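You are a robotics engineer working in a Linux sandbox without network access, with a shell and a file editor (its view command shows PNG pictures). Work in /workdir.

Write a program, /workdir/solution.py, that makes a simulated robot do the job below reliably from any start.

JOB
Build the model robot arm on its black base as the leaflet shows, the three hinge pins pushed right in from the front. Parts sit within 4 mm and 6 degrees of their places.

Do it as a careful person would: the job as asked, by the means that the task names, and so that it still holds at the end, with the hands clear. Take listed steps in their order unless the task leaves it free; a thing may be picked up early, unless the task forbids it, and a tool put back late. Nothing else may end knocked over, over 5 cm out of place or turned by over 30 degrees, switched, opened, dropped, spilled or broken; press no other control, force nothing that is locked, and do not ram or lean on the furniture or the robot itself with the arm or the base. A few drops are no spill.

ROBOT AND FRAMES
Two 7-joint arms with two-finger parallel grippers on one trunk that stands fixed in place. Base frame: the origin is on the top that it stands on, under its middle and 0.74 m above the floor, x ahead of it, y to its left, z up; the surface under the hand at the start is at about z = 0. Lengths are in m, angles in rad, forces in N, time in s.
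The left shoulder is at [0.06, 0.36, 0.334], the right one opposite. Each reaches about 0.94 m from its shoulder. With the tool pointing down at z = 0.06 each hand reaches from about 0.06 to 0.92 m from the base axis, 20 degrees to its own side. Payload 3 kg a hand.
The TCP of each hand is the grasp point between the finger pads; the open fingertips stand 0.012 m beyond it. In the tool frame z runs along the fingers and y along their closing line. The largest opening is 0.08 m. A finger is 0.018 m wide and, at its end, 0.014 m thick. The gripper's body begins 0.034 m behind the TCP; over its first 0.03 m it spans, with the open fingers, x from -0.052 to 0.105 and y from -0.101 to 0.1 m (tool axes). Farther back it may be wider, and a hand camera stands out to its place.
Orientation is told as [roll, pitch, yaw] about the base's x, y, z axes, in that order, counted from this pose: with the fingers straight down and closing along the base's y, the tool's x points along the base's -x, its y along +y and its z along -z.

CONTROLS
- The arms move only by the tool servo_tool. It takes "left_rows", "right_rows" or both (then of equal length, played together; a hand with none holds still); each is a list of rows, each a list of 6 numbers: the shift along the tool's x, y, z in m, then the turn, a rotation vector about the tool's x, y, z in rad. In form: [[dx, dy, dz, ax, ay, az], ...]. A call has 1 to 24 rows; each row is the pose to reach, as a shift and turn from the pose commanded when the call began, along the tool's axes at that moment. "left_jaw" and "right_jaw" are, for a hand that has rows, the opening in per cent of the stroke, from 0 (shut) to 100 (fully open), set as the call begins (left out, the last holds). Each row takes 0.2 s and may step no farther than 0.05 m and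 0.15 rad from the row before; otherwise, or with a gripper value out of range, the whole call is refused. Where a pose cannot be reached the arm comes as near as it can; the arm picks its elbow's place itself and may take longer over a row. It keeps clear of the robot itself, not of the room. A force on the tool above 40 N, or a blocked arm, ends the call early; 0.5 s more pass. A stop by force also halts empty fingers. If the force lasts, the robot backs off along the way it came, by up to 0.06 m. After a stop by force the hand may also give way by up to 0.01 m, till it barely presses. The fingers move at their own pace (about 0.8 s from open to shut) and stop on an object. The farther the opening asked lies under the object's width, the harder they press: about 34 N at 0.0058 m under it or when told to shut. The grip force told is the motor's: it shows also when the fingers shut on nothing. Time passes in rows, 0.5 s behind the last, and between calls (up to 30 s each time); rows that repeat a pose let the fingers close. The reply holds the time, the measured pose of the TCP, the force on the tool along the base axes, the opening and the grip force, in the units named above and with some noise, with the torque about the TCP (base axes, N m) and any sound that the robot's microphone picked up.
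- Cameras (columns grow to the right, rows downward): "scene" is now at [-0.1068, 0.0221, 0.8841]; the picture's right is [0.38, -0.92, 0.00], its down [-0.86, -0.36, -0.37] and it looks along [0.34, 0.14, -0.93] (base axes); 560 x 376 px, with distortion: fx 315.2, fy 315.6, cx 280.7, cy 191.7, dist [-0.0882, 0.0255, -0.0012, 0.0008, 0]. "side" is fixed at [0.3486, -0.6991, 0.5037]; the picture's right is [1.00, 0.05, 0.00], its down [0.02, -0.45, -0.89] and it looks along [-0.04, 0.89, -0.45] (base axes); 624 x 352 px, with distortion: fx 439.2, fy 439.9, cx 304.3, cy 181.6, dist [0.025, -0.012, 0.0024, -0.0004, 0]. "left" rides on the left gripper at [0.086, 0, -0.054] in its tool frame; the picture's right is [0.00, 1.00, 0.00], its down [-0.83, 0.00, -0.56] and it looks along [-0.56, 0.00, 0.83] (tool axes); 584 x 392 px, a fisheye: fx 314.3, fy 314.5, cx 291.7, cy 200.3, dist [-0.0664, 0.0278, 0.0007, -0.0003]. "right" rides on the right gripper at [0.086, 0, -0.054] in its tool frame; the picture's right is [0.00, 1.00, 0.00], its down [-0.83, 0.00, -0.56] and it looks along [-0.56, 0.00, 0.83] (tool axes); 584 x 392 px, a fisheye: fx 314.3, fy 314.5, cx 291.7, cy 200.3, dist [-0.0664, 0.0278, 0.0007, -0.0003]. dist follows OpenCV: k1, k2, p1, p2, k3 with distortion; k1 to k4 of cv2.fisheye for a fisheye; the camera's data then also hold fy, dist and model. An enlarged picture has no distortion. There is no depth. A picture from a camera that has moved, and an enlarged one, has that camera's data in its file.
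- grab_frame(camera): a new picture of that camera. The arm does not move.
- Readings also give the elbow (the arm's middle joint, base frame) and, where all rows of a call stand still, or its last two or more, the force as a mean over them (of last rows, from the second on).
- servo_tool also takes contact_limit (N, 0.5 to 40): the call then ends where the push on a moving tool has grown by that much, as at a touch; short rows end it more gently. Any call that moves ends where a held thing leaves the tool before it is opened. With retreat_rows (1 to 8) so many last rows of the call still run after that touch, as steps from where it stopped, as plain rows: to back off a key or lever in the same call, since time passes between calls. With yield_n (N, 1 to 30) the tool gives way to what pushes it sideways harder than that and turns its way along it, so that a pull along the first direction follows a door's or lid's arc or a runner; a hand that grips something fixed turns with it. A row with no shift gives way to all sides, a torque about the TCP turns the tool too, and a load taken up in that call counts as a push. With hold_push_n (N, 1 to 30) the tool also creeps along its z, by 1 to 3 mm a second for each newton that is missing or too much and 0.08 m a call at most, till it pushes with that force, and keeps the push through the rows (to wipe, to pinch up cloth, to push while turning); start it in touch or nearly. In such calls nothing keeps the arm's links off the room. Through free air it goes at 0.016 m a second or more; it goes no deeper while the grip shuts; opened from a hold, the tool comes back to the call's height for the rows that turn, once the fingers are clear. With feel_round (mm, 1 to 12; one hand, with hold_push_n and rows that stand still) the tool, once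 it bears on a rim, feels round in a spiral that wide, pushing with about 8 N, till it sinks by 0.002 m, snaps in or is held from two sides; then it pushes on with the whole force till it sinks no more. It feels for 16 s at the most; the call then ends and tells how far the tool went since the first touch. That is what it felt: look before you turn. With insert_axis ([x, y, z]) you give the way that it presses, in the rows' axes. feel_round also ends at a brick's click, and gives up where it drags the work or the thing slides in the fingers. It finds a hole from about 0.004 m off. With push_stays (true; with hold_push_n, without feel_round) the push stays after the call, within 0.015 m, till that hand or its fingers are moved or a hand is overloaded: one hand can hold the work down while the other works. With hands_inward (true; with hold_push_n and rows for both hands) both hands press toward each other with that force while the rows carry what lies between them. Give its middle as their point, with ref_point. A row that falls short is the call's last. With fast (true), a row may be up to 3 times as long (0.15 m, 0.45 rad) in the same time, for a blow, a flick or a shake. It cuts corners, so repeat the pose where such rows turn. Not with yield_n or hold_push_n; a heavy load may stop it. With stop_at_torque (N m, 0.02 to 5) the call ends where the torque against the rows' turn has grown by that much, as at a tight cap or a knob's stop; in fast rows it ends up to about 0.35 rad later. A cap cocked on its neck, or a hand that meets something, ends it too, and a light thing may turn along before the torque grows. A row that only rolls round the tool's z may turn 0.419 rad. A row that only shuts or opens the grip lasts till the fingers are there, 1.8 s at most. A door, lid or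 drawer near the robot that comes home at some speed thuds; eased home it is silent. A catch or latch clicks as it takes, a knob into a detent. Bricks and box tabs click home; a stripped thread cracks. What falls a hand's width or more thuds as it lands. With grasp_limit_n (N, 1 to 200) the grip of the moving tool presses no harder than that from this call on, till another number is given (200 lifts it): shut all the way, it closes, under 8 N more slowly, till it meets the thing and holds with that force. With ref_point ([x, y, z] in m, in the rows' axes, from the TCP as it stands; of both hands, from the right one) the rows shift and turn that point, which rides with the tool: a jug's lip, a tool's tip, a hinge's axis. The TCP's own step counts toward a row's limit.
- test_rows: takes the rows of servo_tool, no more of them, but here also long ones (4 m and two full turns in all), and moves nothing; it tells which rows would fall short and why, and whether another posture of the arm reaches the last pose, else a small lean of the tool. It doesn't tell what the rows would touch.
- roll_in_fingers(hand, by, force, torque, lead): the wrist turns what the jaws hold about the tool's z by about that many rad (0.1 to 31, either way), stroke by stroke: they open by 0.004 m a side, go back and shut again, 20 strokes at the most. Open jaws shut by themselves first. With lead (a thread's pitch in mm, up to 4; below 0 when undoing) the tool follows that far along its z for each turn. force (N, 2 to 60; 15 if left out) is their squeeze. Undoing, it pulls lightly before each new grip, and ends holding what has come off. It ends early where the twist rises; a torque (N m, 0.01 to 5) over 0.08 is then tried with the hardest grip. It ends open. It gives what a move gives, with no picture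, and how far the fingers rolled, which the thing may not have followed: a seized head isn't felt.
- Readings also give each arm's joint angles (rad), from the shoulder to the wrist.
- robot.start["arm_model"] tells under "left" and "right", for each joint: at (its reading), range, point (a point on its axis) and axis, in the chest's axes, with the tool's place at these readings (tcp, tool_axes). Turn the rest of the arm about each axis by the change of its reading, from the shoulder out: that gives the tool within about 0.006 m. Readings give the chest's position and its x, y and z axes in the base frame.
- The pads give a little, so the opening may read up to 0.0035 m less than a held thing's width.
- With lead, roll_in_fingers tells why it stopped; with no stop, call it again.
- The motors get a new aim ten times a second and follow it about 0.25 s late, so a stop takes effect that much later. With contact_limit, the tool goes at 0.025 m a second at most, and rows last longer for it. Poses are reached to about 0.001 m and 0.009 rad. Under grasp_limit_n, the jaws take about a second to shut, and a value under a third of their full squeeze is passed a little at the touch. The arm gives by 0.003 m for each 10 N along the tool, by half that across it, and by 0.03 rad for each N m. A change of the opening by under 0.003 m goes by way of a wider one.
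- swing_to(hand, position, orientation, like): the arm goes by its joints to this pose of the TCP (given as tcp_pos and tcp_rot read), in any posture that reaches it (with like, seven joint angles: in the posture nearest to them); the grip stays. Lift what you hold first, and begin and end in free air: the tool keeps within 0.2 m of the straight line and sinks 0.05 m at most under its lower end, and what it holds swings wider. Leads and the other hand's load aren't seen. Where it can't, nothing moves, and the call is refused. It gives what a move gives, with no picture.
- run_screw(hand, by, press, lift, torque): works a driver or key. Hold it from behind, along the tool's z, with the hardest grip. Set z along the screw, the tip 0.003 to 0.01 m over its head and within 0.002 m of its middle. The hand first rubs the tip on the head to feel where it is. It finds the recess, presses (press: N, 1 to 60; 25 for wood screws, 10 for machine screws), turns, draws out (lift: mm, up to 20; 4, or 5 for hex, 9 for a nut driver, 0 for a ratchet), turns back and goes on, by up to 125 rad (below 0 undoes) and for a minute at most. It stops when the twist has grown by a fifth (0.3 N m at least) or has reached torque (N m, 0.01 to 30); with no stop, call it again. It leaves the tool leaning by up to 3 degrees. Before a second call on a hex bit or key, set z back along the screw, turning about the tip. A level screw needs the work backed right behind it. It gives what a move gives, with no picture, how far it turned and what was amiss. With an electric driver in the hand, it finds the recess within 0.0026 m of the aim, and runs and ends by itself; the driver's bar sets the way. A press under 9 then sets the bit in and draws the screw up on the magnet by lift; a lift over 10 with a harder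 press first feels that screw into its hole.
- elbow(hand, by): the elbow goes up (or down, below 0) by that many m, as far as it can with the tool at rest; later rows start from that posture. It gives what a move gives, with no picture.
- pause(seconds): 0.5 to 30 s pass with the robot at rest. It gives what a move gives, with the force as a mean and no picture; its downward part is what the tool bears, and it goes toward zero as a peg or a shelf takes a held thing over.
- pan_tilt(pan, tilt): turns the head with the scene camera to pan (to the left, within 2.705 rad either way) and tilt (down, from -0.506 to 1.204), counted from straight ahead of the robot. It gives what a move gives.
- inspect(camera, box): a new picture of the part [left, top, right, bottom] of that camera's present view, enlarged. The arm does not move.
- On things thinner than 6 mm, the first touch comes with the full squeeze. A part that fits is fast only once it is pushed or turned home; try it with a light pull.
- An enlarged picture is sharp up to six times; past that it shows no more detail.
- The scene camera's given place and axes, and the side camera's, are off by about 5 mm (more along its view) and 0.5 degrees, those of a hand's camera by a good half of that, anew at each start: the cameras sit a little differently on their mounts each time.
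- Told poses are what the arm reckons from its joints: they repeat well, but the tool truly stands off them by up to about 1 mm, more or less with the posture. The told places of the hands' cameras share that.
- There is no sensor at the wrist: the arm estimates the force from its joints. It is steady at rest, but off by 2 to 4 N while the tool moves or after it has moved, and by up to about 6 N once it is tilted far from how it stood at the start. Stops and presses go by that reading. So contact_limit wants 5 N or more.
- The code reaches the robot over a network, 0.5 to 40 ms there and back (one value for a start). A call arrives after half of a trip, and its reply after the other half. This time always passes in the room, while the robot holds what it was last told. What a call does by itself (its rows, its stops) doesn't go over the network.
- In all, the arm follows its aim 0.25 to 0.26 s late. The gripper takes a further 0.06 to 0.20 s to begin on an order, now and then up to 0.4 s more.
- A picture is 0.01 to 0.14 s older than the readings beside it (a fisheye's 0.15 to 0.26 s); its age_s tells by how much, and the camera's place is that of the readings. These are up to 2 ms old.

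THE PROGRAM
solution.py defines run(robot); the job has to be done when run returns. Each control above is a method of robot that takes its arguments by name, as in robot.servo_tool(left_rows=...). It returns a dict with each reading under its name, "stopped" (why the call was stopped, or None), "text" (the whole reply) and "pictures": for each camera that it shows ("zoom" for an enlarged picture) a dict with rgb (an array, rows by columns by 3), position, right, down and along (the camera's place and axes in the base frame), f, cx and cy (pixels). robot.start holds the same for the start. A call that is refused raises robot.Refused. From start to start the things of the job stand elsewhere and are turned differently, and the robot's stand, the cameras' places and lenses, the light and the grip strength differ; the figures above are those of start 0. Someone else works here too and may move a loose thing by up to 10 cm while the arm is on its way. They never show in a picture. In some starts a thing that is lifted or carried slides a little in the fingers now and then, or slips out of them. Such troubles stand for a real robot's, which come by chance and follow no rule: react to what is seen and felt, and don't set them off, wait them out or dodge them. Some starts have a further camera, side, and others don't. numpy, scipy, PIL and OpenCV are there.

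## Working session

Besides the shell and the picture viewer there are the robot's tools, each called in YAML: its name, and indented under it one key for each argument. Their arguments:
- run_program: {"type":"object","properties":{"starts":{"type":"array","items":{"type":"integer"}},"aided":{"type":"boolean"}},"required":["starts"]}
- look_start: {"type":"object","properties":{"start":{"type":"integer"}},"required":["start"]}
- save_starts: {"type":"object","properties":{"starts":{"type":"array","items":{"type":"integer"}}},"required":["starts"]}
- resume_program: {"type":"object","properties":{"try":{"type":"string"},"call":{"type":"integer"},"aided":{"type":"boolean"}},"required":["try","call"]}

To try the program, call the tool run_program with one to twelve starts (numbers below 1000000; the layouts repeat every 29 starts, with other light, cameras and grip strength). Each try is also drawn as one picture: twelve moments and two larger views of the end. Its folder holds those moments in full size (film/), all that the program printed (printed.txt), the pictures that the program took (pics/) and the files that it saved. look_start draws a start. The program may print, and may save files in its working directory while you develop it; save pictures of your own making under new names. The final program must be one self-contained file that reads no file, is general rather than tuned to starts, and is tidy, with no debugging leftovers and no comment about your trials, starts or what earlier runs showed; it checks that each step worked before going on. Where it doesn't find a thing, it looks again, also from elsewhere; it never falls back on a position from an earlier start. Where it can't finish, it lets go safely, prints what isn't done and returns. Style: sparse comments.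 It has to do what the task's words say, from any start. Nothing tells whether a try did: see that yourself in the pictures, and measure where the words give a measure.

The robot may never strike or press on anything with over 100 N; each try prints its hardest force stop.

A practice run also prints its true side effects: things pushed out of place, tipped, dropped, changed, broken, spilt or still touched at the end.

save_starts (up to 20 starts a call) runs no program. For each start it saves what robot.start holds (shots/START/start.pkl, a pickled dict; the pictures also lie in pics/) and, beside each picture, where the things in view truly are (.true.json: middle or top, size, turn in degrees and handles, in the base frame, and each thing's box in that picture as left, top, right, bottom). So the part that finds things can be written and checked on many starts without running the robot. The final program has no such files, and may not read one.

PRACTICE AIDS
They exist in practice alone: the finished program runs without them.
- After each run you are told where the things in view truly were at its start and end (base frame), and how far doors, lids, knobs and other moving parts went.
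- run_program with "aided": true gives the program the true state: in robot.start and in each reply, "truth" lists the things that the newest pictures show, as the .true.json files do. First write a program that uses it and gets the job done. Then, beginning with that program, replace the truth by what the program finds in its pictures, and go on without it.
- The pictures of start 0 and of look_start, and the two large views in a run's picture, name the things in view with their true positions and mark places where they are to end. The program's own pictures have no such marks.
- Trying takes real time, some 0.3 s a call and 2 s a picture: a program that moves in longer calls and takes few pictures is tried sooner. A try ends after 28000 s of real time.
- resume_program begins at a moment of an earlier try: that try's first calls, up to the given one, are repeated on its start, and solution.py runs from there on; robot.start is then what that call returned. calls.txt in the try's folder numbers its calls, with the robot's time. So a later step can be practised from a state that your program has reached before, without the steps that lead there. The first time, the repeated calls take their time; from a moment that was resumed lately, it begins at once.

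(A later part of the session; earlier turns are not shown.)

```bash
cd /workdir; cat src/j_handler.py; cat /tmp/t4.py; cat dev/hooks.py
```

```text
# ---------------------------------------------------------------- taking, fitting and checking parts

SLIDES = [(x, z, angle) for angle in (0, -9, 9, -18, 18, -28, 28) for x, z in ((0, 0), (0, 7), (7, 0), (-7, 0), (0, -7))]
SWAYS = [axis * angle * DEG for axis in np.eye(3) for angle in (-4, -2.6, -1.3, 1.3, 2.6, 4)]
OFFSETS = np.array([(0, 0.3), (0, 0.3), (0, 1.2), (1, 0.3), (-1, 0.3), (0, -0.8)]) * MM
NUDGES = np.array([(0, 0), (0, 1.5), (1.5, -1.5), (-3, 0)]) * MM
HOVER, STAGE = 6 * MM, 17 * MM
ON_MODEL = spread(1.5, 1.2)


def corners_of(parts):
    return np.vstack([part.corners for part in parts])


def doubt(guesses, views, step, depthwise):
    """How far a part may be off its host's mouth for all that the views tell; depthwise weighs the way in."""
    part, host = guesses = [Guess(g.shape, g.T, g.prior, g.about) for g in guesses]
    trace(guesses, views, MM, 200)
    way = host.T[:3, :3] @ step.way
    tip = part.T[:3, 3] + way * (part.shape.corners @ (way @ part.T[:3, :3])).max()
    J = np.hstack([lever(tip - part.about), -lever(tip - host.about)])
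    along = np.outer(way, way)
    W = block_diag(np.eye(3) - (1 - depthwise) * along, 25 * MM * (np.eye(3) - step.kind.round * along)) @ J
    return np.sqrt(np.trace(W @ inv(equations(guesses, views, MM)[0])[:12, :12] @ W.T))


class Handler(Planner):
    def approach(self, hand, reach):
        """Brings the hand to the start of a reach, with the other arm out of its way."""
        hand.reach = reach
        self.make_room(hand, self.swept(hand))
        self.travel(hand, reach.trail[0])
        self.assure(hand, [*reach.before, reach.T, *reach.after])
        hand.rest()

    def swept(self, hand, margin=10 * MM):
        return hand.filled(np.vstack([hand.reach.trail[::3], hand.reach.trail[-1]]), hand.gear, margin)

    def assure(self, hand, poses):
        """Makes sure that the robot will let the hand through these poses."""
        if not hand.reaches(poses):
            self.park(self.other(hand), self.swept(hand, 45 * MM))
            if not hand.reaches(poses):
                raise Mishap(f"the {hand.name} arm cannot follow its path")

    def lose(self, part):
        self.parts = [p for p in self.parts if p not in self.with_riders(part)]
        raise Mishap(f"the {part.kind.name} is not where it should be")

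    def spot(self, hand, part, reach):
        """Measures a part where it lies."""
        view = self.view(hand.camera, part.corners, [part], FIXED, 12 * MM)
        guess = fit([Guess(part.kind.shape, part.T, part.prior)], [view], reach)
        note("  spot", guess.score(), guess.seen, twist_to(part.T, guess.T, part.middle) * 1e3, wrong(Part(part.kind, guess.T)))  # dev
        if guess.score() < 0.85 and part.kind is not BASE:
            free = freely(part.kind, part.T, [view], 10 * MM)
            note("  freely", free.score(), free.seen, twist_to(part.T, free.T, part.middle) * 1e3, wrong(Part(part.kind, free.T)))  # dev
            if free.seen > 30 and free.score() > max(guess.score() + 0.08, 0.7):
                guess, part.prior = free, PROPPED
        keep("pick", [guess], [view], hand=hand.T)  # dev
        if guess.refuted():
            self.refuted.append(part)
            self.lose(part)
        part.T = guess.T
        return view

    def examine(self, part):
        """Looks at a part from the side to tell its ends and faces apart."""
        side = unit(np.cross(part.T[:3, 0], EZ))

        def dislike(eye):
            way, view = unit(eye - part.middle), self.planned_view(eye, part.corners, [part])
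            seen, whole = (len(Edges(view.picture, part.kind.shape, part.T, MM, hiders).local) for hiders in (view.hiders, ()))
            return 6 * (abs(way @ side) - 0.7) ** 2 + 6 * (way[2] - 0.7) ** 2 + 5 * (1 - seen / whole)

        hand, part.examined = self.observer(self.hands, part.middle, dislike), True
        if hand:
            view = self.spot(hand, part, 8 * MM)
            guesses = [fit([Guess(part.kind.shape, part.T @ twin, part.prior)], [view], 4 * MM, 1500) for twin in part.kind.twins]
            note("  twins", [(round(g.score(), 2), round(g.score(lambda e: e.rim >= 0), 2)) for g in guesses])  # dev
            keep("twins", [max(guesses, key=Guess.support)], [view], hand=hand.T)  # dev
            part.T = max(guesses, key=lambda guess: guess.score() + guess.score(lambda e: e.rim >= 0)).T

    def pick(self, transfer):
        """Takes the part and tells so, unless it lies so differently that a new plan is called for."""
        hand, reach, part, planned = transfer.hand, transfer.take, transfer.part, transfer.part.T
        hand.open(reach.opening)
        self.approach(hand, reach)
        self.spot(hand, part, 8 * MM)
        if apart(part.T, planned, 4, 5):
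            hand.back_out()
            return False
        near = blend(reach.before[0], reach.T, 0.35)
        hand.way_out = [part.T @ inv(planned) @ reach.before[0]]
        hand.move(hand.way_out[0], part.T @ inv(planned) @ near, step=8 * MM)
        hand.rest()
        self.spot(hand, part, 4 * MM)
        change = part.T @ inv(planned)
        hand.settle(change @ near, unit((reach.before[0] - reach.T)[:3, 3]))
        hand.move(change @ reach.T, step=4 * MM, contact_limit=10)
        hand.shut(part, transfer.grip)
        part.outward, hand.way_out = UP, [change @ T for T in reach.after]
        (self.slide if part.kind is BASE else Hand.back_out)(hand)
        return hand.held

    def slide(self, hand):
        """Moves the base, too heavy for a safe grip, low over the table; small circles ease the turn where it drags."""
        base, (end, above) = hand.held, hand.way_out
        self.slides += 1
        for _ in range(4):
            start, goal = (at_height(T, end[2, 3] + 8 * MM) for T in (hand.aim, end))
            n = int(np.dot(gap(start, goal), (0.8 / MM, 1 / DEG))) + 5
            rows = np.arange(n + 12)
            circles = 8 * MM * np.minimum(np.minimum(rows, rows[::-1]) / 5, 1)[:, None] * (rz(rows / 2) @ EX)
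            if not hand.play([shifted(blend(start, goal, min(row / n, 1)), circles[row]) for row in rows]) or not hand.holds:
                break
        hand.play(straight(hand.T, at_height(hand.T, end[2, 3]), 1.5 * MM), contact_limit=12)
        hand.way_out = [hand.aim @ inv(end) @ above]
        hand.open(STROKE / 1.5)
        base.T = at_height(pose(rz(heading(base.T)), base.T[:3, 3]), 0)
        hand.back_out()
        self.spot(hand, base, 20 * MM)

    def swaying(self, part):
        """A guess at a part of the model, which rocks in its joints, and the poses that it may have rocked to."""
        if part.kind is BASE:
            return Guess(BASE.shape, part.T, spread([2, 2, 0.7], [0.3, 0.3, 1.5])), []
        foot = apply(self.base.T, 50 * MM * EZ)
        sway = lever(part.middle - foot)[:, 3:] * 2 * DEG
        return (Guess(part.kind.shape, part.T, inv(inv(spread(1, 1)) + sway @ sway.T)),
                [twisted(part.T, np.r_[0, 0, 0, self.base.T[:3, :3] @ angles], foot) for angles in SWAYS])

    def snap(self, hand, cameras, parts, border=8 * MM):
        """Views of the part in the hand and, if there is one, of its host."""
        if not hand.holds:
            raise Mishap(f"the {hand.held.kind.name} has left the fingers")
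        return [self.view(camera, corners_of(parts), parts, HAND_CAMERA if camera is hand.camera else OTHER_CAMERA, border)
                for camera in cameras]

    def measure(self, hand, parts, views, least=0.72):
        """Fits the held part, which may have slid in the fingers, and its host to the views."""
        part, *hosts = parts
        axes, pads = hand.T[:3, :3], apply(hand.T, PAD_MIDDLE * EZ)
        held = (Guess(part.kind.shape, part.T, spread([1.5, 0.4, 1.5], [0.6, 2.5, 0.6], axes), pads),
                [twisted(part.T, np.r_[axes @ (x, 0, z) * MM, axes[:, 1] * angle * DEG], pads) for x, z, angle in SLIDES[1:]])
        guesses, alternatives = zip(held, *map(self.swaying, hosts))
        guesses = refit(guesses, views, alternatives, (least, 0.8))
        note("  align", [(round(g.score(), 2), g.seen) for g in guesses], "held", np.kron(np.eye(2), axes.T) @ twist_to(part.T, guesses[0].T, pads) * 1e3, "host", hosts and twist_to(hosts[0].T, guesses[1].T, hosts[0].middle) * 1e3, wrong(*[Part(p.kind, g.T) for p, g in zip(parts, guesses)]))  # dev
        keep("align " + part.kind.name, *LAST, hand=hand.T)  # dev
        return guesses

    def accept(self, hand, parts, guesses):
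        if any(guess.refuted(0.5) for guess in guesses):
            raise Mishap(f"the {hand.held.kind.name} or its seat does not look as it should")
        for part, guess in zip(parts, guesses):
            self.shift(part, guess.T)
        hand.grip = Grip(inv(hand.held.T) @ hand.T, hand.grip.width, hand.grip.cost)

    def sits_as_planned(self, transfer):
        hand, parts = transfer.hand, [transfer.hand.held]
        self.accept(hand, parts, self.measure(hand, parts, self.snap(hand, [hand.camera], parts, 18 * MM), np.inf))
        return not apart(hand.grip.T, transfer.grip.T, 3.5, 4)

    def second_opinion(self, hands, parts, rate, reserved=()):
        """A view of a part and its host from where it leaves least doubt, as rate tells; none if no hand gets there."""
        points = corners_of(parts)
        hand = self.observer(hands, (points.min(0) + points.max(0)) / 2,
                             lambda eye: 3 / MM * rate([self.planned_view(eye, points, parts)]), reserved)
        return [self.view(hand.camera, points, parts, OTHER_CAMERA)] if hand else []

    def align(self, hand, step, looks):
        """Measures the held part against its host with its own camera, and with the other from where it helps most."""
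        parts = [hand.held, self.host(step)]
        views = self.snap(hand, [hand.camera], parts)
        guesses = self.measure(hand, parts, views)
        for look in range(2):
            if look < looks or doubt(guesses, views, step, 0.3) > 0.65 * MM:
                views += self.second_opinion([self.other(hand)], parts, lambda more: doubt(guesses, views + more, step, 0.3),
                                             [self.swept(hand)])
                guesses = self.measure(hand, parts, views)
        note("  doubt", doubt(guesses, views, step, 0.3) / MM)  # dev
        self.accept(hand, parts, guesses)

    def seat_pose(self, hand, step, short):
        """The tool's pose that has the held part that far short of its place."""
        return shifted(step.kind.nearest(self.goal(step), hand.held.T) @ hand.grip.T, -short * self.way(step))

    def short(self, part, step):
        return (self.goal(step)[:3, 3] - part.T[:3, 3]) @ self.way(step)

    def across(self, step):
        return self.host(step).T[:3, :3] @ np.eye(3)[step.way == 0].T

    def remeasure(self, hand, parts):
        hand.rest()
        self.accept(hand, parts, self.measure(hand, parts, self.snap(hand, self.cameras(parts), parts)))

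    def push_home(self, hand, step):
        """Slides the held part in, by stages where the model could be pushed over; tells whether it got home."""
        parts, way, stalls = [hand.held, self.host(step)], self.way(step), 0
        while stalls < len(NUDGES):
            before, rest = self.short(hand.held, step), self.goal(step)
            travel = STAGE if step.level and before > STAGE + 3 * MM else before + 1.5 * MM
            hand.play(straight(hand.aim, shifted(hand.aim, travel * way), 2.5 * MM), contact_limit=5 + stalls)
            if step.level or stalls or not hand.holds:
                self.remeasure(hand, parts)
            now, given = self.short(hand.held, step), (self.goal(step) - rest)[:3, 3] @ way
            note("  short", now * 1e3, "given", given * 1e3, "push", hand.force @ way, wrong(*parts))  # dev
            if now < (3 if step.level or stalls else 1.2) * MM:
                return True
            at_mouth = now > step.depth - 3 * MM
            if at_mouth or now > before - 1.5 * MM or given > 7 * MM:
                ease = self.across(step) @ NUDGES[stalls] * step.level - (max(given, 0) + 2 * MM) * way
                hand.move(shifted(hand.aim, ease), step=2.5 * MM)
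                self.shift(parts[1], shifted(parts[1].T, -max(given, 0) * way))
                self.remeasure(hand, parts)
                stalls = len(NUDGES) if at_mouth else stalls + 1
        hand.move(shifted(hand.aim, (self.short(hand.held, step) - step.depth - HOVER) * way), step=4 * MM)
        return False

    def seat(self, hand, step):
        """Lines the held part up before its seat and slides it in, a little to each side if it will not go."""
        start = hand.aim
        for attempt, offset in enumerate(OFFSETS):
            for _ in range(3):
                hover = self.seat_pose(hand, step, step.depth + HOVER)
                hand.way_out = [hover, start]
                hand.move(hover, step=5 * MM, contact_limit=10)
                hand.rest()
                self.align(hand, step, 1 + (attempt == 1))
                if not apart(hover, self.seat_pose(hand, step, step.depth + HOVER), 4, 4):
                    break
            home = self.seat_pose(hand, step, 0)
            self.assure(hand, [home, home @ inv(hand.reach.T) @ hand.reach.after[0]])
            hand.settle(shifted(self.seat_pose(hand, step, step.depth + 2.5 * MM), self.across(step) @ offset), -self.way(step))
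            if self.push_home(hand, step):
                return
        raise Mishap(f"the {step.title} does not go in")

    def release(self, hand):
        hand.way_out = [hand.aim @ inv(hand.reach.T) @ T for T in hand.reach.after]
        hand.open(hand.reach.opening)
        hand.back_out()

    def insert(self, transfer):
        hand, part, step = transfer.hand, transfer.hand.held, transfer.goal.step
        self.approach(hand, transfer.put)
        if self.sits_as_planned(transfer):
            self.seat(hand, step)
            part.step, part.T, hand.held = step, step.kind.nearest(part.T, self.goal(step)), None
            self.release(hand)
            hand.open(STROKE)
            self.confirm(step)

    def set_down(self, transfer):
        hand, part = transfer.hand, transfer.hand.held
        self.approach(hand, transfer.put)
        if self.sits_as_planned(transfer):
            goal = part.kind.nearest(transfer.goal.T, part.T)
            T = goal @ hand.grip.T
            hand.way_out = [shifted(T, DOWN_TO_TABLE), hand.aim]
            hand.move(hand.way_out[0])
            hand.settle(shifted(T, 7 * MM * EZ), EZ)
            for _ in range(3):
                if hand.T[2, 3] > T[2, 3] + MM:
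                    hand.play(straight(hand.aim, shifted(T, -2 * MM * EZ), 1.5 * MM), contact_limit=5)
            part.T, part.prior, part.moves, hand.held = goal, ON_TABLE, part.moves + 1, None
            self.release(hand)
            self.spot(hand, part, 8 * MM)

    def weigh_up(self, step, views):
        """Measures a fitted part against its host, wherever along its way in it may be."""
        part, host = self.fitted(step), self.host(step)
        for _ in range(2):
            home = step.kind.nearest(self.goal(step), part.T)
            own = (Guess(step.kind.shape, shifted(home, -self.way(step) * self.short(part, step)), ON_MODEL),
                   [shifted(home, -self.way(step) * s) for s in np.arange(0, step.depth, 5 * MM)])
            guesses, alternatives = zip(own, self.swaying(host))
            guesses = refit(guesses, views, alternatives, (np.inf, 0.8))
            if guesses[1].refuted(0.5):
                break
            self.shift(host, guesses[1].T)
        if not any(guess.refuted(0.5) for guess in guesses):
            self.shift(part, guesses[0].T)
        keep("after " + step.title, *LAST)  # dev
        note("  check", step.title, [(round(g.score(), 2), g.seen) for g in guesses], "doubt", doubt(guesses, views, step, 1) / MM, "rel", twist_to(step.place, step.kind.nearest(inv(host.T) @ part.T, step.place), step.place[:3, 3]) * 1e3, wrong(part, host))  # dev
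        return guesses

    def sits(self, step, shift, angle):
        return not apart(step.kind.nearest(self.fitted(step).T, self.goal(step)), self.goal(step), shift, angle)

    def look_over(self, step):
        """Finds out how a fitted part sits; if the cameras leave doubt where they are, one goes to a better place."""
        parts = [self.fitted(step), self.host(step)]
        views = [self.view(camera, corners_of(parts), parts, OTHER_CAMERA) for camera in self.cameras(parts)]
        guesses = self.weigh_up(step, views) if views else [Guess(step.kind.shape, parts[0].T, ON_MODEL), self.swaying(parts[1])[0]]
        if views and any(guess.refuted() for guess in guesses):
            views = []
        if doubt(guesses, views, step, 1) > MM or not self.sits(step, 2.5, 5):
            views += self.second_opinion(self.hands, parts, lambda more: doubt(guesses, views + more, step, 1))
            if views:
                own, host = self.weigh_up(step, views)
                if host.refuted(0.5):
                    raise Mishap("the model is not where it was")
                if own.refuted(0.5):
                    self.lose(parts[0])

    def poke(self, transfer, beyond, force):
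        """Takes closed fingers along a reach, and on beyond it till they push with that force."""
        hand, reach = transfer.hand, transfer.put
        hand.open(0.0)
        self.approach(hand, reach)
        hand.way_out = reach.before[::-1]
        hand.move(*reach.before[1:], reach.T, step=4 * MM, contact_limit=8)
        hand.play(straight(hand.aim, shifted(reach.T, beyond), 1.2 * MM), contact_limit=force)
        hand.move(reach.T, step=3 * MM)
        hand.back_out()
        hand.open(STROKE)

    def press(self, step):
        """Pushes a part the rest of its way with closed fingers."""
        part, way = self.fitted(step), self.way(step)
        travel = self.short(part, step) + 10 * MM
        outer = next((p for p in self.with_riders(part)[::-1] if self.way(p.step) @ way > 0.9))
        heel = outer.T[:3, 3] + way * (((outer.corners - outer.T[:3, 3]) @ way).min() - 3 * MM)
        spot = Part(DOT, pose(swing_between(EZ, -way), heel))
        transfers = cheapest([(0, [(Visit(space, spot, -10 * MM * way, False, POKES),)])
                              for space in self.spaces(self.standing(), None)], 9)[1]
        part.presses += 1
        note("PRESS", step.title, self.short(part, step) * 1e3, transfers and (transfers[0].hand.name, transfers[0].put.T[:3, 2], transfers[0].put.cost))  # dev
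        if transfers:
            self.poke(transfers[0], travel * way, 4 + part.presses)

    def confirm(self, step):
        """Checks a fitted part, presses it home if it stands short, and has it fitted anew if it sits wrong."""
        part, slack = self.fitted(step), 1.6 if step.kind is FOREARM else 1.0
        self.look_over(step)
        while step.level and part.presses < 4 and self.short(part, step) > (slack + 0.4 * part.presses) * MM:
            self.press(step)
            self.look_over(step)
        if not self.sits(step, 3.5, 6) and self.with_riders(part) == [part]:
            note("UNFIT", step.title)  # dev
            part.step, part.outward = None, -self.way(step) * (step.depth + HOVER)
exec(open('/workdir/dev/sim.py').read())
VERB=1
def note(*a): print(*[f"{x:.2f}" if isinstance(x,(float,np.floating)) else x for x in a])
for run,n,kind in (('034_start1',2,FLANGE),('034_start68',2,PIN),('034_start68',2,MOTOR),('034_start1',2,TURRET),('034_start1',2,MOTOR)):
    j=setup(int(run[9:])%29)
    S,P=sights_of(run,n); j.table=Table(pickle.load(open(f'/workdir/runs/{run}/map.pkl','rb'))[0])
    if run!='034_start1': P=[p for p in P if not(p.kind is kind and p.middle[2]<.03 and p.middle[1]<-.2)]
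    j.parts=P
    t=time.time(); j.search_propped(S,kind); print(time.time()-t)
import pickle, time
np.set_printoptions(precision=2, suppress=True, linewidth=250)
LAST = []
_T0 = time.process_time(); _N = [0]; _W0 = time.time(); _TRUTH = [[]]
def note(*a):
    with open("log.txt", "a") as f: print(f"{time.process_time()-_T0:3.0f}/{(time.time()-_W0)/60:.1f}", *[f"{x:.3f}" if isinstance(x, float) else str(x).replace("\n", "") for x in a], file=f)
def keep(tag, guesses, views, **more):
    _N[0] += 1
    names = {id(k.shape): k.name for k in KIT}
    rec = dict(tag=tag, guesses=[(names.get(id(g.shape)), g.start, g.T, g.prior, g.about) for g in guesses], more=more,
               views=[dict(rgb=cv2.imencode(".jpg", v.picture.rgb, [1, 97])[1], start=v.start, T=v.picture.T, f=v.picture.f, centre=v.picture.centre, prior=v.prior,
                           hiders=[(names.get(id(s), getattr(s, "width", None)), T) for s, T in v.hiders]) for v in views])
    with open("looks.pkl", "ab") as f: pickle.dump(rec, f)
    note("  kept", _N[0] - 1, tag)
_S = [0]
def keep_survey(job, sights):
    _S[0] += 1
    if _S[0] == 1: pickle.dump((heights(sights, job.parts, 0.06), [(p.kind.name, p.T) for p in job.parts]), open("map.pkl", "wb"))
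    out = [dict(name=s.camera.name, rgb=cv2.imencode(".jpg", s.picture.rgb.clip(0, 255).round().astype(np.uint8), [1, 95])[1], blind=np.packbits(s.picture.blind), T=s.picture.T, f=s.picture.f, centre=s.picture.centre) for s in sights]
    pickle.dump(dict(pics=out, parts=[(p.kind.name, p.T) for p in job.parts]), open(f"survey{_S[0]}.pkl", "wb"))
    note("survey", _S[0], len(sights), "lacking", [k.name for k in job.lacking()])
def wrong(*parts):
    e = []
    for p in parts:
        c = [np.array(t["centre"]) - p.middle for t in _TRUTH[0][:18] if t["name"].endswith(p.kind.name)]
        if not c: return ""
        e.append(min(c, key=np.linalg.norm) * 1e3)
    return "wrong %s" % np.round(e[0] - sum(e[1:]), 1)
def odd(reply):
    usual = ("stops so far", "time", "left_", "right_", "chest", "head", "left joints", "right joints", "stopped")
    return [l for l in reply["text"].splitlines() if not l.startswith(usual)] or ""
def dev_resume(robot):
    if "left" not in robot.start.get("pictures", {}):
        robot.start["pictures"] = {n: robot.grab_frame(camera=n)["pictures"][n] for n in ("left", "right", "scene")}
class Recorder:
    def __init__(self, robot):
        self.robot, self.Refused, self.start = robot, robot.Refused, robot.start
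        self.save("start", {}, robot.start)
    def save(self, name, args, reply):
        if isinstance(reply, dict):
            reply = dict(reply, pictures={k: {a: b for a, b in v.items() if a != "rgb"} for k, v in (reply.get("pictures") or {}).items()})
        with open("calls.pkl", "ab") as f: pickle.dump((name, args, reply), f)
    def __getattr__(self, name):
        def call(**args):
            if time.time() - _W0 > 65 * 60: note("WALL CAP"); raise SystemExit
            try: reply = getattr(self.robot, name)(**args)
            except self.Refused as e: self.save(name, args, str(e)); raise
            if reply.get("truth"): _TRUTH[0] = reply["truth"] + _TRUTH[0][:40]
            self.save(name, args, reply); return reply
        return call
def finale(job):
    import resource
    note("END rss", resource.getrusage(resource.RUSAGE_SELF).ru_maxrss // 1024, "began", time.strftime("%H:%M", time.gmtime(_W0)))
    pickle.dump([(p.kind.name, p.step and p.step.title, p.T) for p in job.parts], open("end.pkl", "wb"))
```

```bash
cd /workdir; cat src/e_plan.py
```

```text
# ---------------------------------------------------------------- free space

AMPLE, SHY = 40 * MM, 12 * MM
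UP, DOWN_TO_TABLE = 40 * MM * EZ, 25 * MM * EZ
ON_TABLE, PROPPED = spread([10, 10, 1.0], [0.3, 0.3, 10]), spread(8, 20)


class Part:
    def __init__(self, kind, T, step=None, prior=ON_TABLE):
        self.kind, self.T, self.step, self.prior = kind, T, step, prior
        self.due, self.outward, self.examined = None, UP, len(kind.twins) == 1
        self.moves = self.presses = 0

    @property
    def middle(self):
        return apply(self.T, self.kind.shape.middle)

    @property
    def corners(self):
        return apply(self.T, self.kind.shape.corners)

    def same(self, kind, T):
        shift, angle = gap(self.T, kind.nearest(T, self.T))
        return kind is self.kind and shift < 10 * MM and angle < 20 * DEG


class Table:
    """How far it is to the things on the table other than the kit, given a map of how high they may be."""
    CELL, LAYER = 4 * MM, 8 * MM
    X, Y, Z = np.arange(-0.24, 1.0, CELL), np.arange(-1.0, 1.16, CELL), np.arange(0, 0.62, LAYER)
    CELLS = np.stack(np.meshgrid(X, Y, [0.0], indexing="ij"), -1)[:, :, 0]
    LEVELS = np.array([0, 16, 40, 70, 100, 140, 180, 225, 275, 370, 480, 1500]) * MM

    def __init__(self, height):
        self.field = np.full((len(self.Z), *height.shape), 255, np.uint8)
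        for floor, level in zip(self.LEVELS, self.LEVELS[1:]):
            away = cv2.distanceTransform((height <= floor).astype(np.uint8), cv2.DIST_L2, 5).clip(0, 1000) * self.CELL
            for k in np.flatnonzero(self.Z < level + 0.13):
                if k == 0 or self.Z[k] > level:
                    layer = (np.hypot(away, max(self.Z[k] - level, 0)) / MM).clip(0, 255).astype(np.uint8)
                np.minimum(self.field[k], layer, out=self.field[k])

    @classmethod
    def index(cls, x, y):
        return tuple(((v - axis[0]) / cls.CELL + 0.5).clip(0, len(axis) - 1).astype(int)
                     for v, axis in ((x, cls.X), (y, cls.Y)))

    def room(self, x, y, z):
        layer = (z / self.LAYER + 0.5).clip(0, len(self.Z) - 1).astype(int)
        return np.minimum(self.field[(layer, *self.index(x, y))] * MM, z)


class Obstacles:
    """The table and solids; each solid is taken as a box whose upright edges may be rounded."""

    def __init__(self, table, placed):
        self.table, placed = table, placed + MAST_FOOT * bool(table)
        self.axes = np.reshape([T[:3, :3] for _, T in placed], (-1, 3, 3))
        self.middles = np.reshape([apply(T, solid.middle) for solid, T in placed], (-1, 3))
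        self.halves = np.reshape([solid.half for solid, _ in placed], (-1, 3))
        self.roundings = [solid.rounding for solid, _ in placed]
        self.extents = np.einsum("nij,nj->ni", abs(self.axes), self.halves)

    def room(self, points, radii=0.0, ample=AMPLE):
        xyz = np.ascontiguousarray(points.reshape(-1, 3).T)
        reach = ample + np.max(radii)
        room = self.table.room(*xyz) if self.table else np.full(xyz.shape[1], reach)
        lows, highs = self.middles - self.extents - reach, self.middles + self.extents + reach
        for k in np.flatnonzero(((lows < xyz.max(1)) & (highs > xyz.min(1))).all(1)):
            i = np.flatnonzero((xyz[2] < highs[k, 2]) & (xyz[1] > lows[k, 1]) & (xyz[1] < highs[k, 1])
                               & (xyz[0] > lows[k, 0]) & (xyz[0] < highs[k, 0]))
            if len(i):
                u, v, w = abs(self.axes[k].T @ (xyz[:, i] - self.middles[k, :, None])) - self.halves[k, :, None]
                r = self.roundings[k]
                room[i] = np.minimum(room[i], past_corner(past_corner(u + r, v + r) - r, w))
        return np.minimum(room.reshape(points.shape[:-1]) - radii, ample)


def past_corner(u, v):
    far = np.maximum(u, v)
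    return np.where(np.minimum(u, v) > 0, np.sqrt(u * u + v * v), far)


def placed(parts):
    return [(solid, part.T) for part in parts for solid in part.kind.shape.solids]


def between_balls(points, radii, others, other_radii):
    points, others = points.astype(np.float32), others.astype(np.float32)
    square = dot(points, points)[..., None, :] - 2 * others @ points.swapaxes(-1, -2) + dot(others, others)[..., None]
    return (np.sqrt(np.maximum(square, 0)) - other_radii[:, None].astype(np.float32)).min(-2) - radii


def moved_balls(T, balls):
    return np.c_[apply(T, balls[:, :3]), balls[:, 3]]


def load_balls(shape, T):
    """Balls that cover a shape at T."""
    balls = []
    for solid in shape.solids:
        counts = np.ceil(solid.half / (11 * MM)).astype(int)
        cell = solid.half / counts
        for index in np.ndindex(*counts):
            balls.append([*(solid.middle - solid.half + (2 * np.array(index) + 1) * cell), 0.85 * norm(cell)])
    return moved_balls(T, np.array(balls))


class Space:
    """What one arm has to keep clear of: obstacles, the rest of the robot, and itself."""
    LEVERS = np.array([0.75, 0.75, 0.5, 0.55, 0.25, 0.28, 0.14])

    def __init__(self, arm, obstacles, robot_balls, shy=SHY):
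        self.arm, self.obstacles, self.shy = arm, obstacles, shy
        self.others = np.vstack([robot_balls, (np.array(MAST[8:]) - [0, 0, 0, 8]) * MM])

    def room(self, q, gear, touching=False):
        """Clearance of each ball of the arm and of the gear on its tool; touching gear may near the obstacles."""
        arm, n = self.arm, len(self.arm.radii)
        (points, radii), owner = arm.balls(q, gear), np.r_[arm.owner, [7] * len(gear)]
        room = np.full(points.shape[:2], AMPLE)
        span = slice(5, n if touching else None)
        room[:, span] = self.obstacles.room(points[:, span], radii[span])
        own = between_balls(points, radii, self.others[:, :3], self.others[:, 3])
        low = owner >= 4
        own[:, low] = np.minimum(own[:, low], between_balls(points[:, low], radii[low], arm.foot[:, :3], arm.foot[:, 3]))
        for moving, fixed in (((owner == 4) & (np.arange(len(owner)) > 21), owner <= 1),
                              (owner >= 5, owner <= 2), (owner == 7, (owner == 3) | (np.arange(len(owner)) == 20))):
            gaps = between_balls(points[:, moving], radii[moving], points[:, fixed], radii[fixed])
            own[:, moving] = np.minimum(own[:, moving], gaps)
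        return np.minimum(room, own - self.shy)

    def route(self, start, goal, gear, margin, known=()):
        """Postures to swing through from start to goal, or None; the known postures are tried first."""
        ends = np.array([start, goal])
        tight = self.room(ends, gear) - 2 * MM

        def length(a, b):
            return norm((a - b) * self.LEVERS, axis=-1)

        def free(q):
            ramp = 0.1 * np.maximum(length(q[:, None], ends) - 0.02, 0)
            need = np.minimum((tight + ramp[..., None]).min(1), margin)
            return (self.room(q, gear) >= need).all(1)

        def farthest(a, b):
            q = np.linspace(a, b, int(length(a, b) / 0.012) + 2)
            ok = free(q[::4])
            ok = free(q) if ok.all() else free(q[:4 * ok.argmin() + 1])
            return b if ok.all() else q[max(ok.argmin() - 3, 0)]

        def grow(tree, q):
            chain = tree[length(np.array([c[-1] for c in tree]), q).argmin()]
            end = farthest(chain[-1], q)
            if end is q or length(end, chain[-1]) > 0.02:
                tree.append(chain := chain + [end])
            return chain

        def vias():
            yield from [goal, *known]
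            rng = np.random.default_rng(int(margin / MM))
            for sigma in np.repeat([0.15, 0.25, 0.4, 0.6, 0.9, 1.2], 2):
                q = start + rng.uniform(-0.1, 1.1, (60, 1)) * (goal - start) + rng.normal(0, sigma, (60, 7))
                q = np.clip(q, self.arm.low + 0.1, self.arm.high - 0.1)
                q = q[free(q)]
                yield from q[np.argsort(length(q, start) + length(q, goal))[:12]]

        trees = [[start]], [[goal]]
        for via, side in ((via, side) for via in vias() for side in (0, 1)):
            one = grow(trees[side], via)
            two = grow(trees[1 - side], one[-1])
            if one[-1] is two[-1]:
                rest, path = (one + two[-2::-1])[::1 - 2 * side], [start]
                while len(rest) > 1:
                    rest = rest[next(k for k in range(len(rest))[::-1] if k == 1 or farthest(rest[0], rest[k]) is rest[k]):]
                    path.append(rest[0])
                return self.split(path)
        return None

    def split(self, path):
        """Cuts a path into swings along which the tool keeps near a straight line."""
        out = []
        for a, b in zip(path, path[1:]):
            p = self.arm.frames(np.linspace(a, b, 17))[:, 6, :3, 3]
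            astray = norm(p - np.linspace(p[0], p[-1], 17), axis=1).max()
            if astray > 0.14 or p[:, 2].min() < min(p[0, 2], p[-1, 2]) - 0.03:
                out += self.split([a, (a + b) / 2, b])
            else:
                out.append(b)
        return out


# ---------------------------------------------------------------- grips and reaches

PAD_MIDDLE = 3.5 * MM
PAD = np.array([(x, 0, z) for x in np.linspace(-8, 8, 17) for z in np.linspace(-4, 11, 9)]) * MM
SKEWS = np.array([0, -12, 12, -24, 24, -34, 34]) * DEG
SKEWABLE = {TURRET: 5, ELBOW: 5, WRIST: 7, FOREARM: 7, LOWER_ARM: 7}
EASY = np.array([0, 0.1, 0, 2.0, 0, 1.05, -0.785])


def shortfall(value, enough):
    return np.maximum(1 - value / enough, 0) ** 2


class Grip:
    """The tool's pose in a part's frame."""

    def __init__(self, T, width, cost=0.0):
        self.T, self.width, self.cost = T, width, cost


@functools.cache
def grips_of(kind):
    grips, known = [], np.zeros((1, 4, 4))
    for pinch in kind.pinches:
        found = []
        for angle in np.arange(0, 360, 5 if kind.round else 10) * DEG:
            z = turn(pinch.axis * angle) @ (EX if pinch.axis[2] else EZ)
            for y in (pinch.axis, -pinch.axis):
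                T = pose(np.c_[np.cross(y, z), y, z], pinch.middle - (PAD_MIDDLE + pinch.shallow) * z)
                if (kind.shape.distance(apply(T, both_fingers(FINGER_SKIN, pinch.width + 2 * MM))).min() > 0.5 * MM
                        and kind.shape.distance(apply(T, HAND_SKIN)).min() > 5 * MM):
                    found.append((T, (kind.shape.distance(apply(T, both_fingers(PAD, pinch.width))) < 0.4 * MM).mean()))
        best = max((touch for _, touch in found), default=0)
        for T, touch in found:
            if touch > 0.7 * best and abs(known - T).max((1, 2)).min() > 1e-4:
                grips.append(Grip(T, pinch.width, pinch.cost + 0.5 * (1 - touch / best)))
                known = np.vstack([known, kind.turns @ T])
    return grips


def skewed(tools, skew):
    """Tool poses turned about the upright through their pads."""
    tools, pads = tools.copy(), tools[..., :3, 3] + PAD_MIDDLE * tools[..., :3, 2]
    tools[..., :3, :3] = rz(skew) @ tools[..., :3, :3]
    tools[..., :3, 3] = pads - PAD_MIDDLE * tools[..., :3, 2]
    return tools


def span(width, skew):
    """How far apart the pads stand on a part that lies askew between them."""
    return width / np.cos(skew) + 20 * MM * np.tan(abs(skew))


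def skew_cost(skew):
    return (skew != 0) * 1.5 + 3 * abs(skew)


def lean_cost(poses):
    lean = np.arccos(np.clip(-poses[..., 2, 2], -1, 1))
    return np.where(lean < 101 * DEG, 0.35 * (lean / (45 * DEG)) ** 2, np.inf)


def posture_cost(arm, q):
    away = (q * arm.signs - EASY) * [0.1, 0.15, 0.2, 0.1, 0.15, 0.12, 0.1]
    return dot(away, away) + shortfall(arm.slack(q), 0.35)


def straight(A, B, step=20 * MM):
    shift, angle = gap(A, B)
    n = max(1, int(np.ceil(max(shift / step, angle / 0.1))))
    return [blend(A, B, (k + 1) / n) for k in range(n)]


def through(poses, step):
    return [poses[0]] + [T for A, B in zip(poses, poses[1:]) for T in straight(A, B, step)]


class Reach:
    """A swing to the start of a trail of postures, then straight moves through before, T and after."""

    def __init__(self, before, T, after, opening, skew, trails, costs):
        self.before, self.T, self.after, self.opening, self.skew = before, T, after, opening, skew
        self.trails, self.costs, self.cost, self.trail = trails, costs, costs.min(), trails[costs.argmin()]


def squeeze_cost(room):
    """The cost of the room (poses, points) left round the fingers and round the hand's body."""
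    fingers, body = room
    cost = 0.6 * shortfall(fingers, 6 * MM) + 2 * shortfall(body, 18 * MM)
    return np.where((fingers > MM) & (body > 4 * MM), cost, np.inf)


class Visit:
    """Ways for a hand to take a part at a pose, or to put it there; outward is the shift that frees the part.

    costs holds an estimate for each grip and each turn of the part; improve makes a grip's best one firmer."""

    def __init__(self, space, part, outward, taking, grips=None, askew=False):
        self.space, self.obstacles, self.part, self.outward, self.taking = space, space.obstacles, part, outward, taking
        self.grips = grips or grips_of(part.kind)
        self.own = np.array([grip.cost for grip in self.grips])
        self.tools = (part.T @ part.kind.turns) @ np.array([grip.T for grip in self.grips])[:, None]
        self.itself = Obstacles(None, placed([part]))
        skews = SKEWS[:SKEWABLE.get(part.kind, 1) if askew else 1]
        self.skews = np.repeat(skews, self.tools.shape[1])
        self.tools = np.concatenate([skewed(self.tools, skew) for skew in skews], 1)
        self.extra = np.broadcast_to(skew_cost(self.skews), self.tools.shape[:2])
        for T in space.arm.shunned:
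            off = self.tools - T
            self.extra = self.extra + 1.5 * np.exp(-(off[..., :3, :3] ** 2).sum((2, 3)) / 0.4 - (off[..., 3] ** 2).sum(2) / 0.002)
        self.costs = lean_cost(self.tools) + 0.4 + self.extra
        self.least, self.stage, self.reaches = self.costs.min(1), np.zeros(len(self.grips), int), {}

    def squeeze(self, poses, points, fingers):
        room = self.obstacles.room(carried(poses, points), ample=18 * MM)
        return squeeze_cost((room[:, :fingers].min(1), room[:, fingers:].min(1)))

    def arm_cost(self, q, gear):
        arm, room = self.space.arm, self.space.room(q, gear, True).min(1)
        return (posture_cost(arm, q) + np.where(room > 0, 1.5 * shortfall(room, 30 * MM), np.inf)
                + 2 * shortfall(arm.nimbleness(q), 0.09))

    def improve(self, g, most):
        """Works on grip g if it has not passed stage most yet; tells whether it did."""
        grip, costs, arm = self.grips[g], self.costs[g], self.space.arm
        live, k = np.flatnonzero(np.isfinite(costs)), costs.argmin()
        if self.stage[g] > most or (g, k) in self.reaches:
            return False
        if self.stage[g] == 0:
            costs[live] += self.squeeze(self.tools[g, live], hand_corners(grip.width + 7 * MM), 2 * len(FINGER_SKIN[::6]))
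        elif self.stage[g] == 1:
            q, index = arm.solve(self.tools[g, live], 20 if len(live) > 2 else 48)
            least = np.full(len(live), np.inf)
            if len(q):
                np.minimum.at(least, index, self.arm_cost(q, hand_balls(grip.width, arm.side)))
            costs[live] += least - 0.45
        else:
            reach = self.reaches[g, k] = self.reach(self.tools[g, k], grip, self.skews[k])
            costs[k] = reach.cost - 0.4 + self.extra[g, k] if reach else np.inf
        self.least[g], self.stage[g] = costs.min(), min(self.stage[g] + 1, 2)
        return True

    def hand_cost(self, poses, width, empty):
        """The cost of passing through these poses with the fingers that far apart."""
        poses, skin = np.array(through(poses, 13 * MM)), hand_skin(width)
        if empty and self.itself.room(carried(poses, skin), ample=2 * MM).min() < 1.5 * MM:
            return np.inf
        return self.squeeze(poses, skin, 2 * len(FINGER_SKIN)).max()

    def loaded_path(self, T, grip):
        """The way from T out into free air with the part in the hand, and its cost."""
        free = shifted(T, self.outward)
        cost, best = self.hand_cost([T, free], grip.width, False), (np.inf, None)
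        load = load_balls(self.part.kind.shape, free @ inv(grip.T))
        hand = moved_balls(free, hand_balls(grip.width, 1))
        back = -T[:3, 2]
        for k, way in enumerate((unit(self.outward), back, EZ, unit(back * [1, 1, 0.1])) if cost < np.inf else ()):
            shifts = np.linspace(0, 40 * MM, 4)[:, None, None] * way
            room = self.obstacles.room(load[:, :3] + shifts, load[:, 3]).min(1)
            end = min(room[-1], self.obstacles.room(hand[:, :3] + shifts[-1], hand[:, 3]).min())
            extra = 0.05 * k + 0.6 * shortfall(end, 25 * MM)
            if room.min() > min(room[0] - MM, 5 * MM) and cost + extra < best[0] - 0.05:
                away = shifted(free, shifts[-1, 0])
                total = max(cost, self.hand_cost([free, away], grip.width, False)) + extra
                best = min(best, (total, [free, away]), key=lambda b: b[0])
        return best

    def empty_path(self, T, width):
        """The way from T out into free air with open fingers, their opening, and its cost."""
        best = (np.inf, None, None)
        for k, way in enumerate((-T[:3, 2], unit(self.outward), EZ)):
            for spare, extra in ((9, 0), (6, 0.1), (3.5, 0.35)):
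                if extra + 0.2 * k < best[0] - 0.1:
                    opening, away = min(width + 2 * spare * MM, STROKE), shifted(T, 75 * MM * way)
                    total = self.hand_cost([T, away], opening, True) + extra + 0.2 * k
                    best = min(best, (total, [away], opening), key=lambda b: b[0])
        return best

    def reach(self, T, grip, skew):
        if skew:
            swept = apply(T @ inv(grip.T), self.part.kind.shape.points[::10])
            if self.obstacles.room(np.c_[swept[:, :2], np.maximum(swept[:, 2], 8 * MM)]).min() < 3 * MM:
                return None
        first, loaded = self.loaded_path(T, grip)
        second, empty, opening = self.empty_path(T, span(grip.width, skew)) if loaded else (np.inf, None, None)
        if not empty:
            return None
        before, after = (empty, loaded) if self.taking else (loaded[::-1], empty)
        arm, gear = self.space.arm, hand_balls(opening, self.space.arm.side)
        q = arm.solve(before[0])[0]
        costs = self.arm_cost(q, gear) if len(q) else np.array([np.inf])
        if costs.min() == np.inf:
            return None
        trails, ok = arm.follow(q[np.argsort(costs)[:min(14, np.isfinite(costs).sum())]],
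                                through(before + [T] + after, 30 * MM))
        if not ok.any():
            return None
        costs = self.arm_cost(trails[ok].reshape(-1, 7), gear).reshape(ok.sum(), -1).max(1)
        costs += max(first, second) + 0.3 * min(first, second) + lean_cost(T)
        return Reach(before, T, after, opening, skew, trails[ok], costs) if costs.min() < np.inf else None


class Slide(Visit):
    """Ways for a hand to take a part and to slide it over the table to a goal."""

    def __init__(self, space, part, goal):
        super().__init__(space, part, UP, True)
        self.change = goal @ inv(part.T)

    def loaded_path(self, T, grip):
        end = self.change @ T
        poses = [end, shifted(end, -75 * MM * end[:3, 2])]
        return self.hand_cost([T, *poses], grip.width + 30 * MM, False), poses


class Transfer:
    """One grip for the visits of a leg: to take a part, to put it somewhere, or both."""

    def __init__(self, leg, g):
        self.hand, self.grip, self.part, self.goal = leg[0].space.arm, leg[0].grips[g], leg[0].part, leg[-1].part
        take, put = self.take, self.put = [v.reaches[g, v.costs[g].argmin()] for v in (leg[0], leg[-1])]
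        if len(leg) > 1:
            costs = take.costs[:, None] + put.costs + 0.06 * abs(take.trails[:, None, -1] - put.trails[:, 0]).sum(2)
            i, k = np.unravel_index(costs.argmin(), costs.shape)
            take.trail, put.trail = take.trails[i], put.trails[k]
        else:
            put.trail = put.trails[np.argmin(put.costs + 0.06 * abs(put.trails[:, 0] - self.hand.q).sum(1))]


def cheapest(options, limit):
    """The cost and the transfers of the best option; an option is an extra cost and the legs to go one by one."""

    def totals(leg):
        return leg[0].own + sum(visit.least for visit in leg)

    def total(n):
        return options[n][0] + sum(totals(leg).min() for leg in options[n][1])

    queue = sorted((total(n), n) for n in range(len(options)))
    while queue and queue[0][0] < limit:
        cost, n = queue[0]
        chosen = [(leg, totals(leg).argmin()) for leg in options[n][1]]
        if total(n) <= cost and not any(visit.improve(g, stage) for stage in range(3)
                                        for leg, g in chosen[::-1] for visit in leg[::-1]):
            return total(n), [Transfer(leg, g) for leg, g in chosen]
        heapq.heapreplace(queue, (total(n), n))
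    return np.inf, None
```

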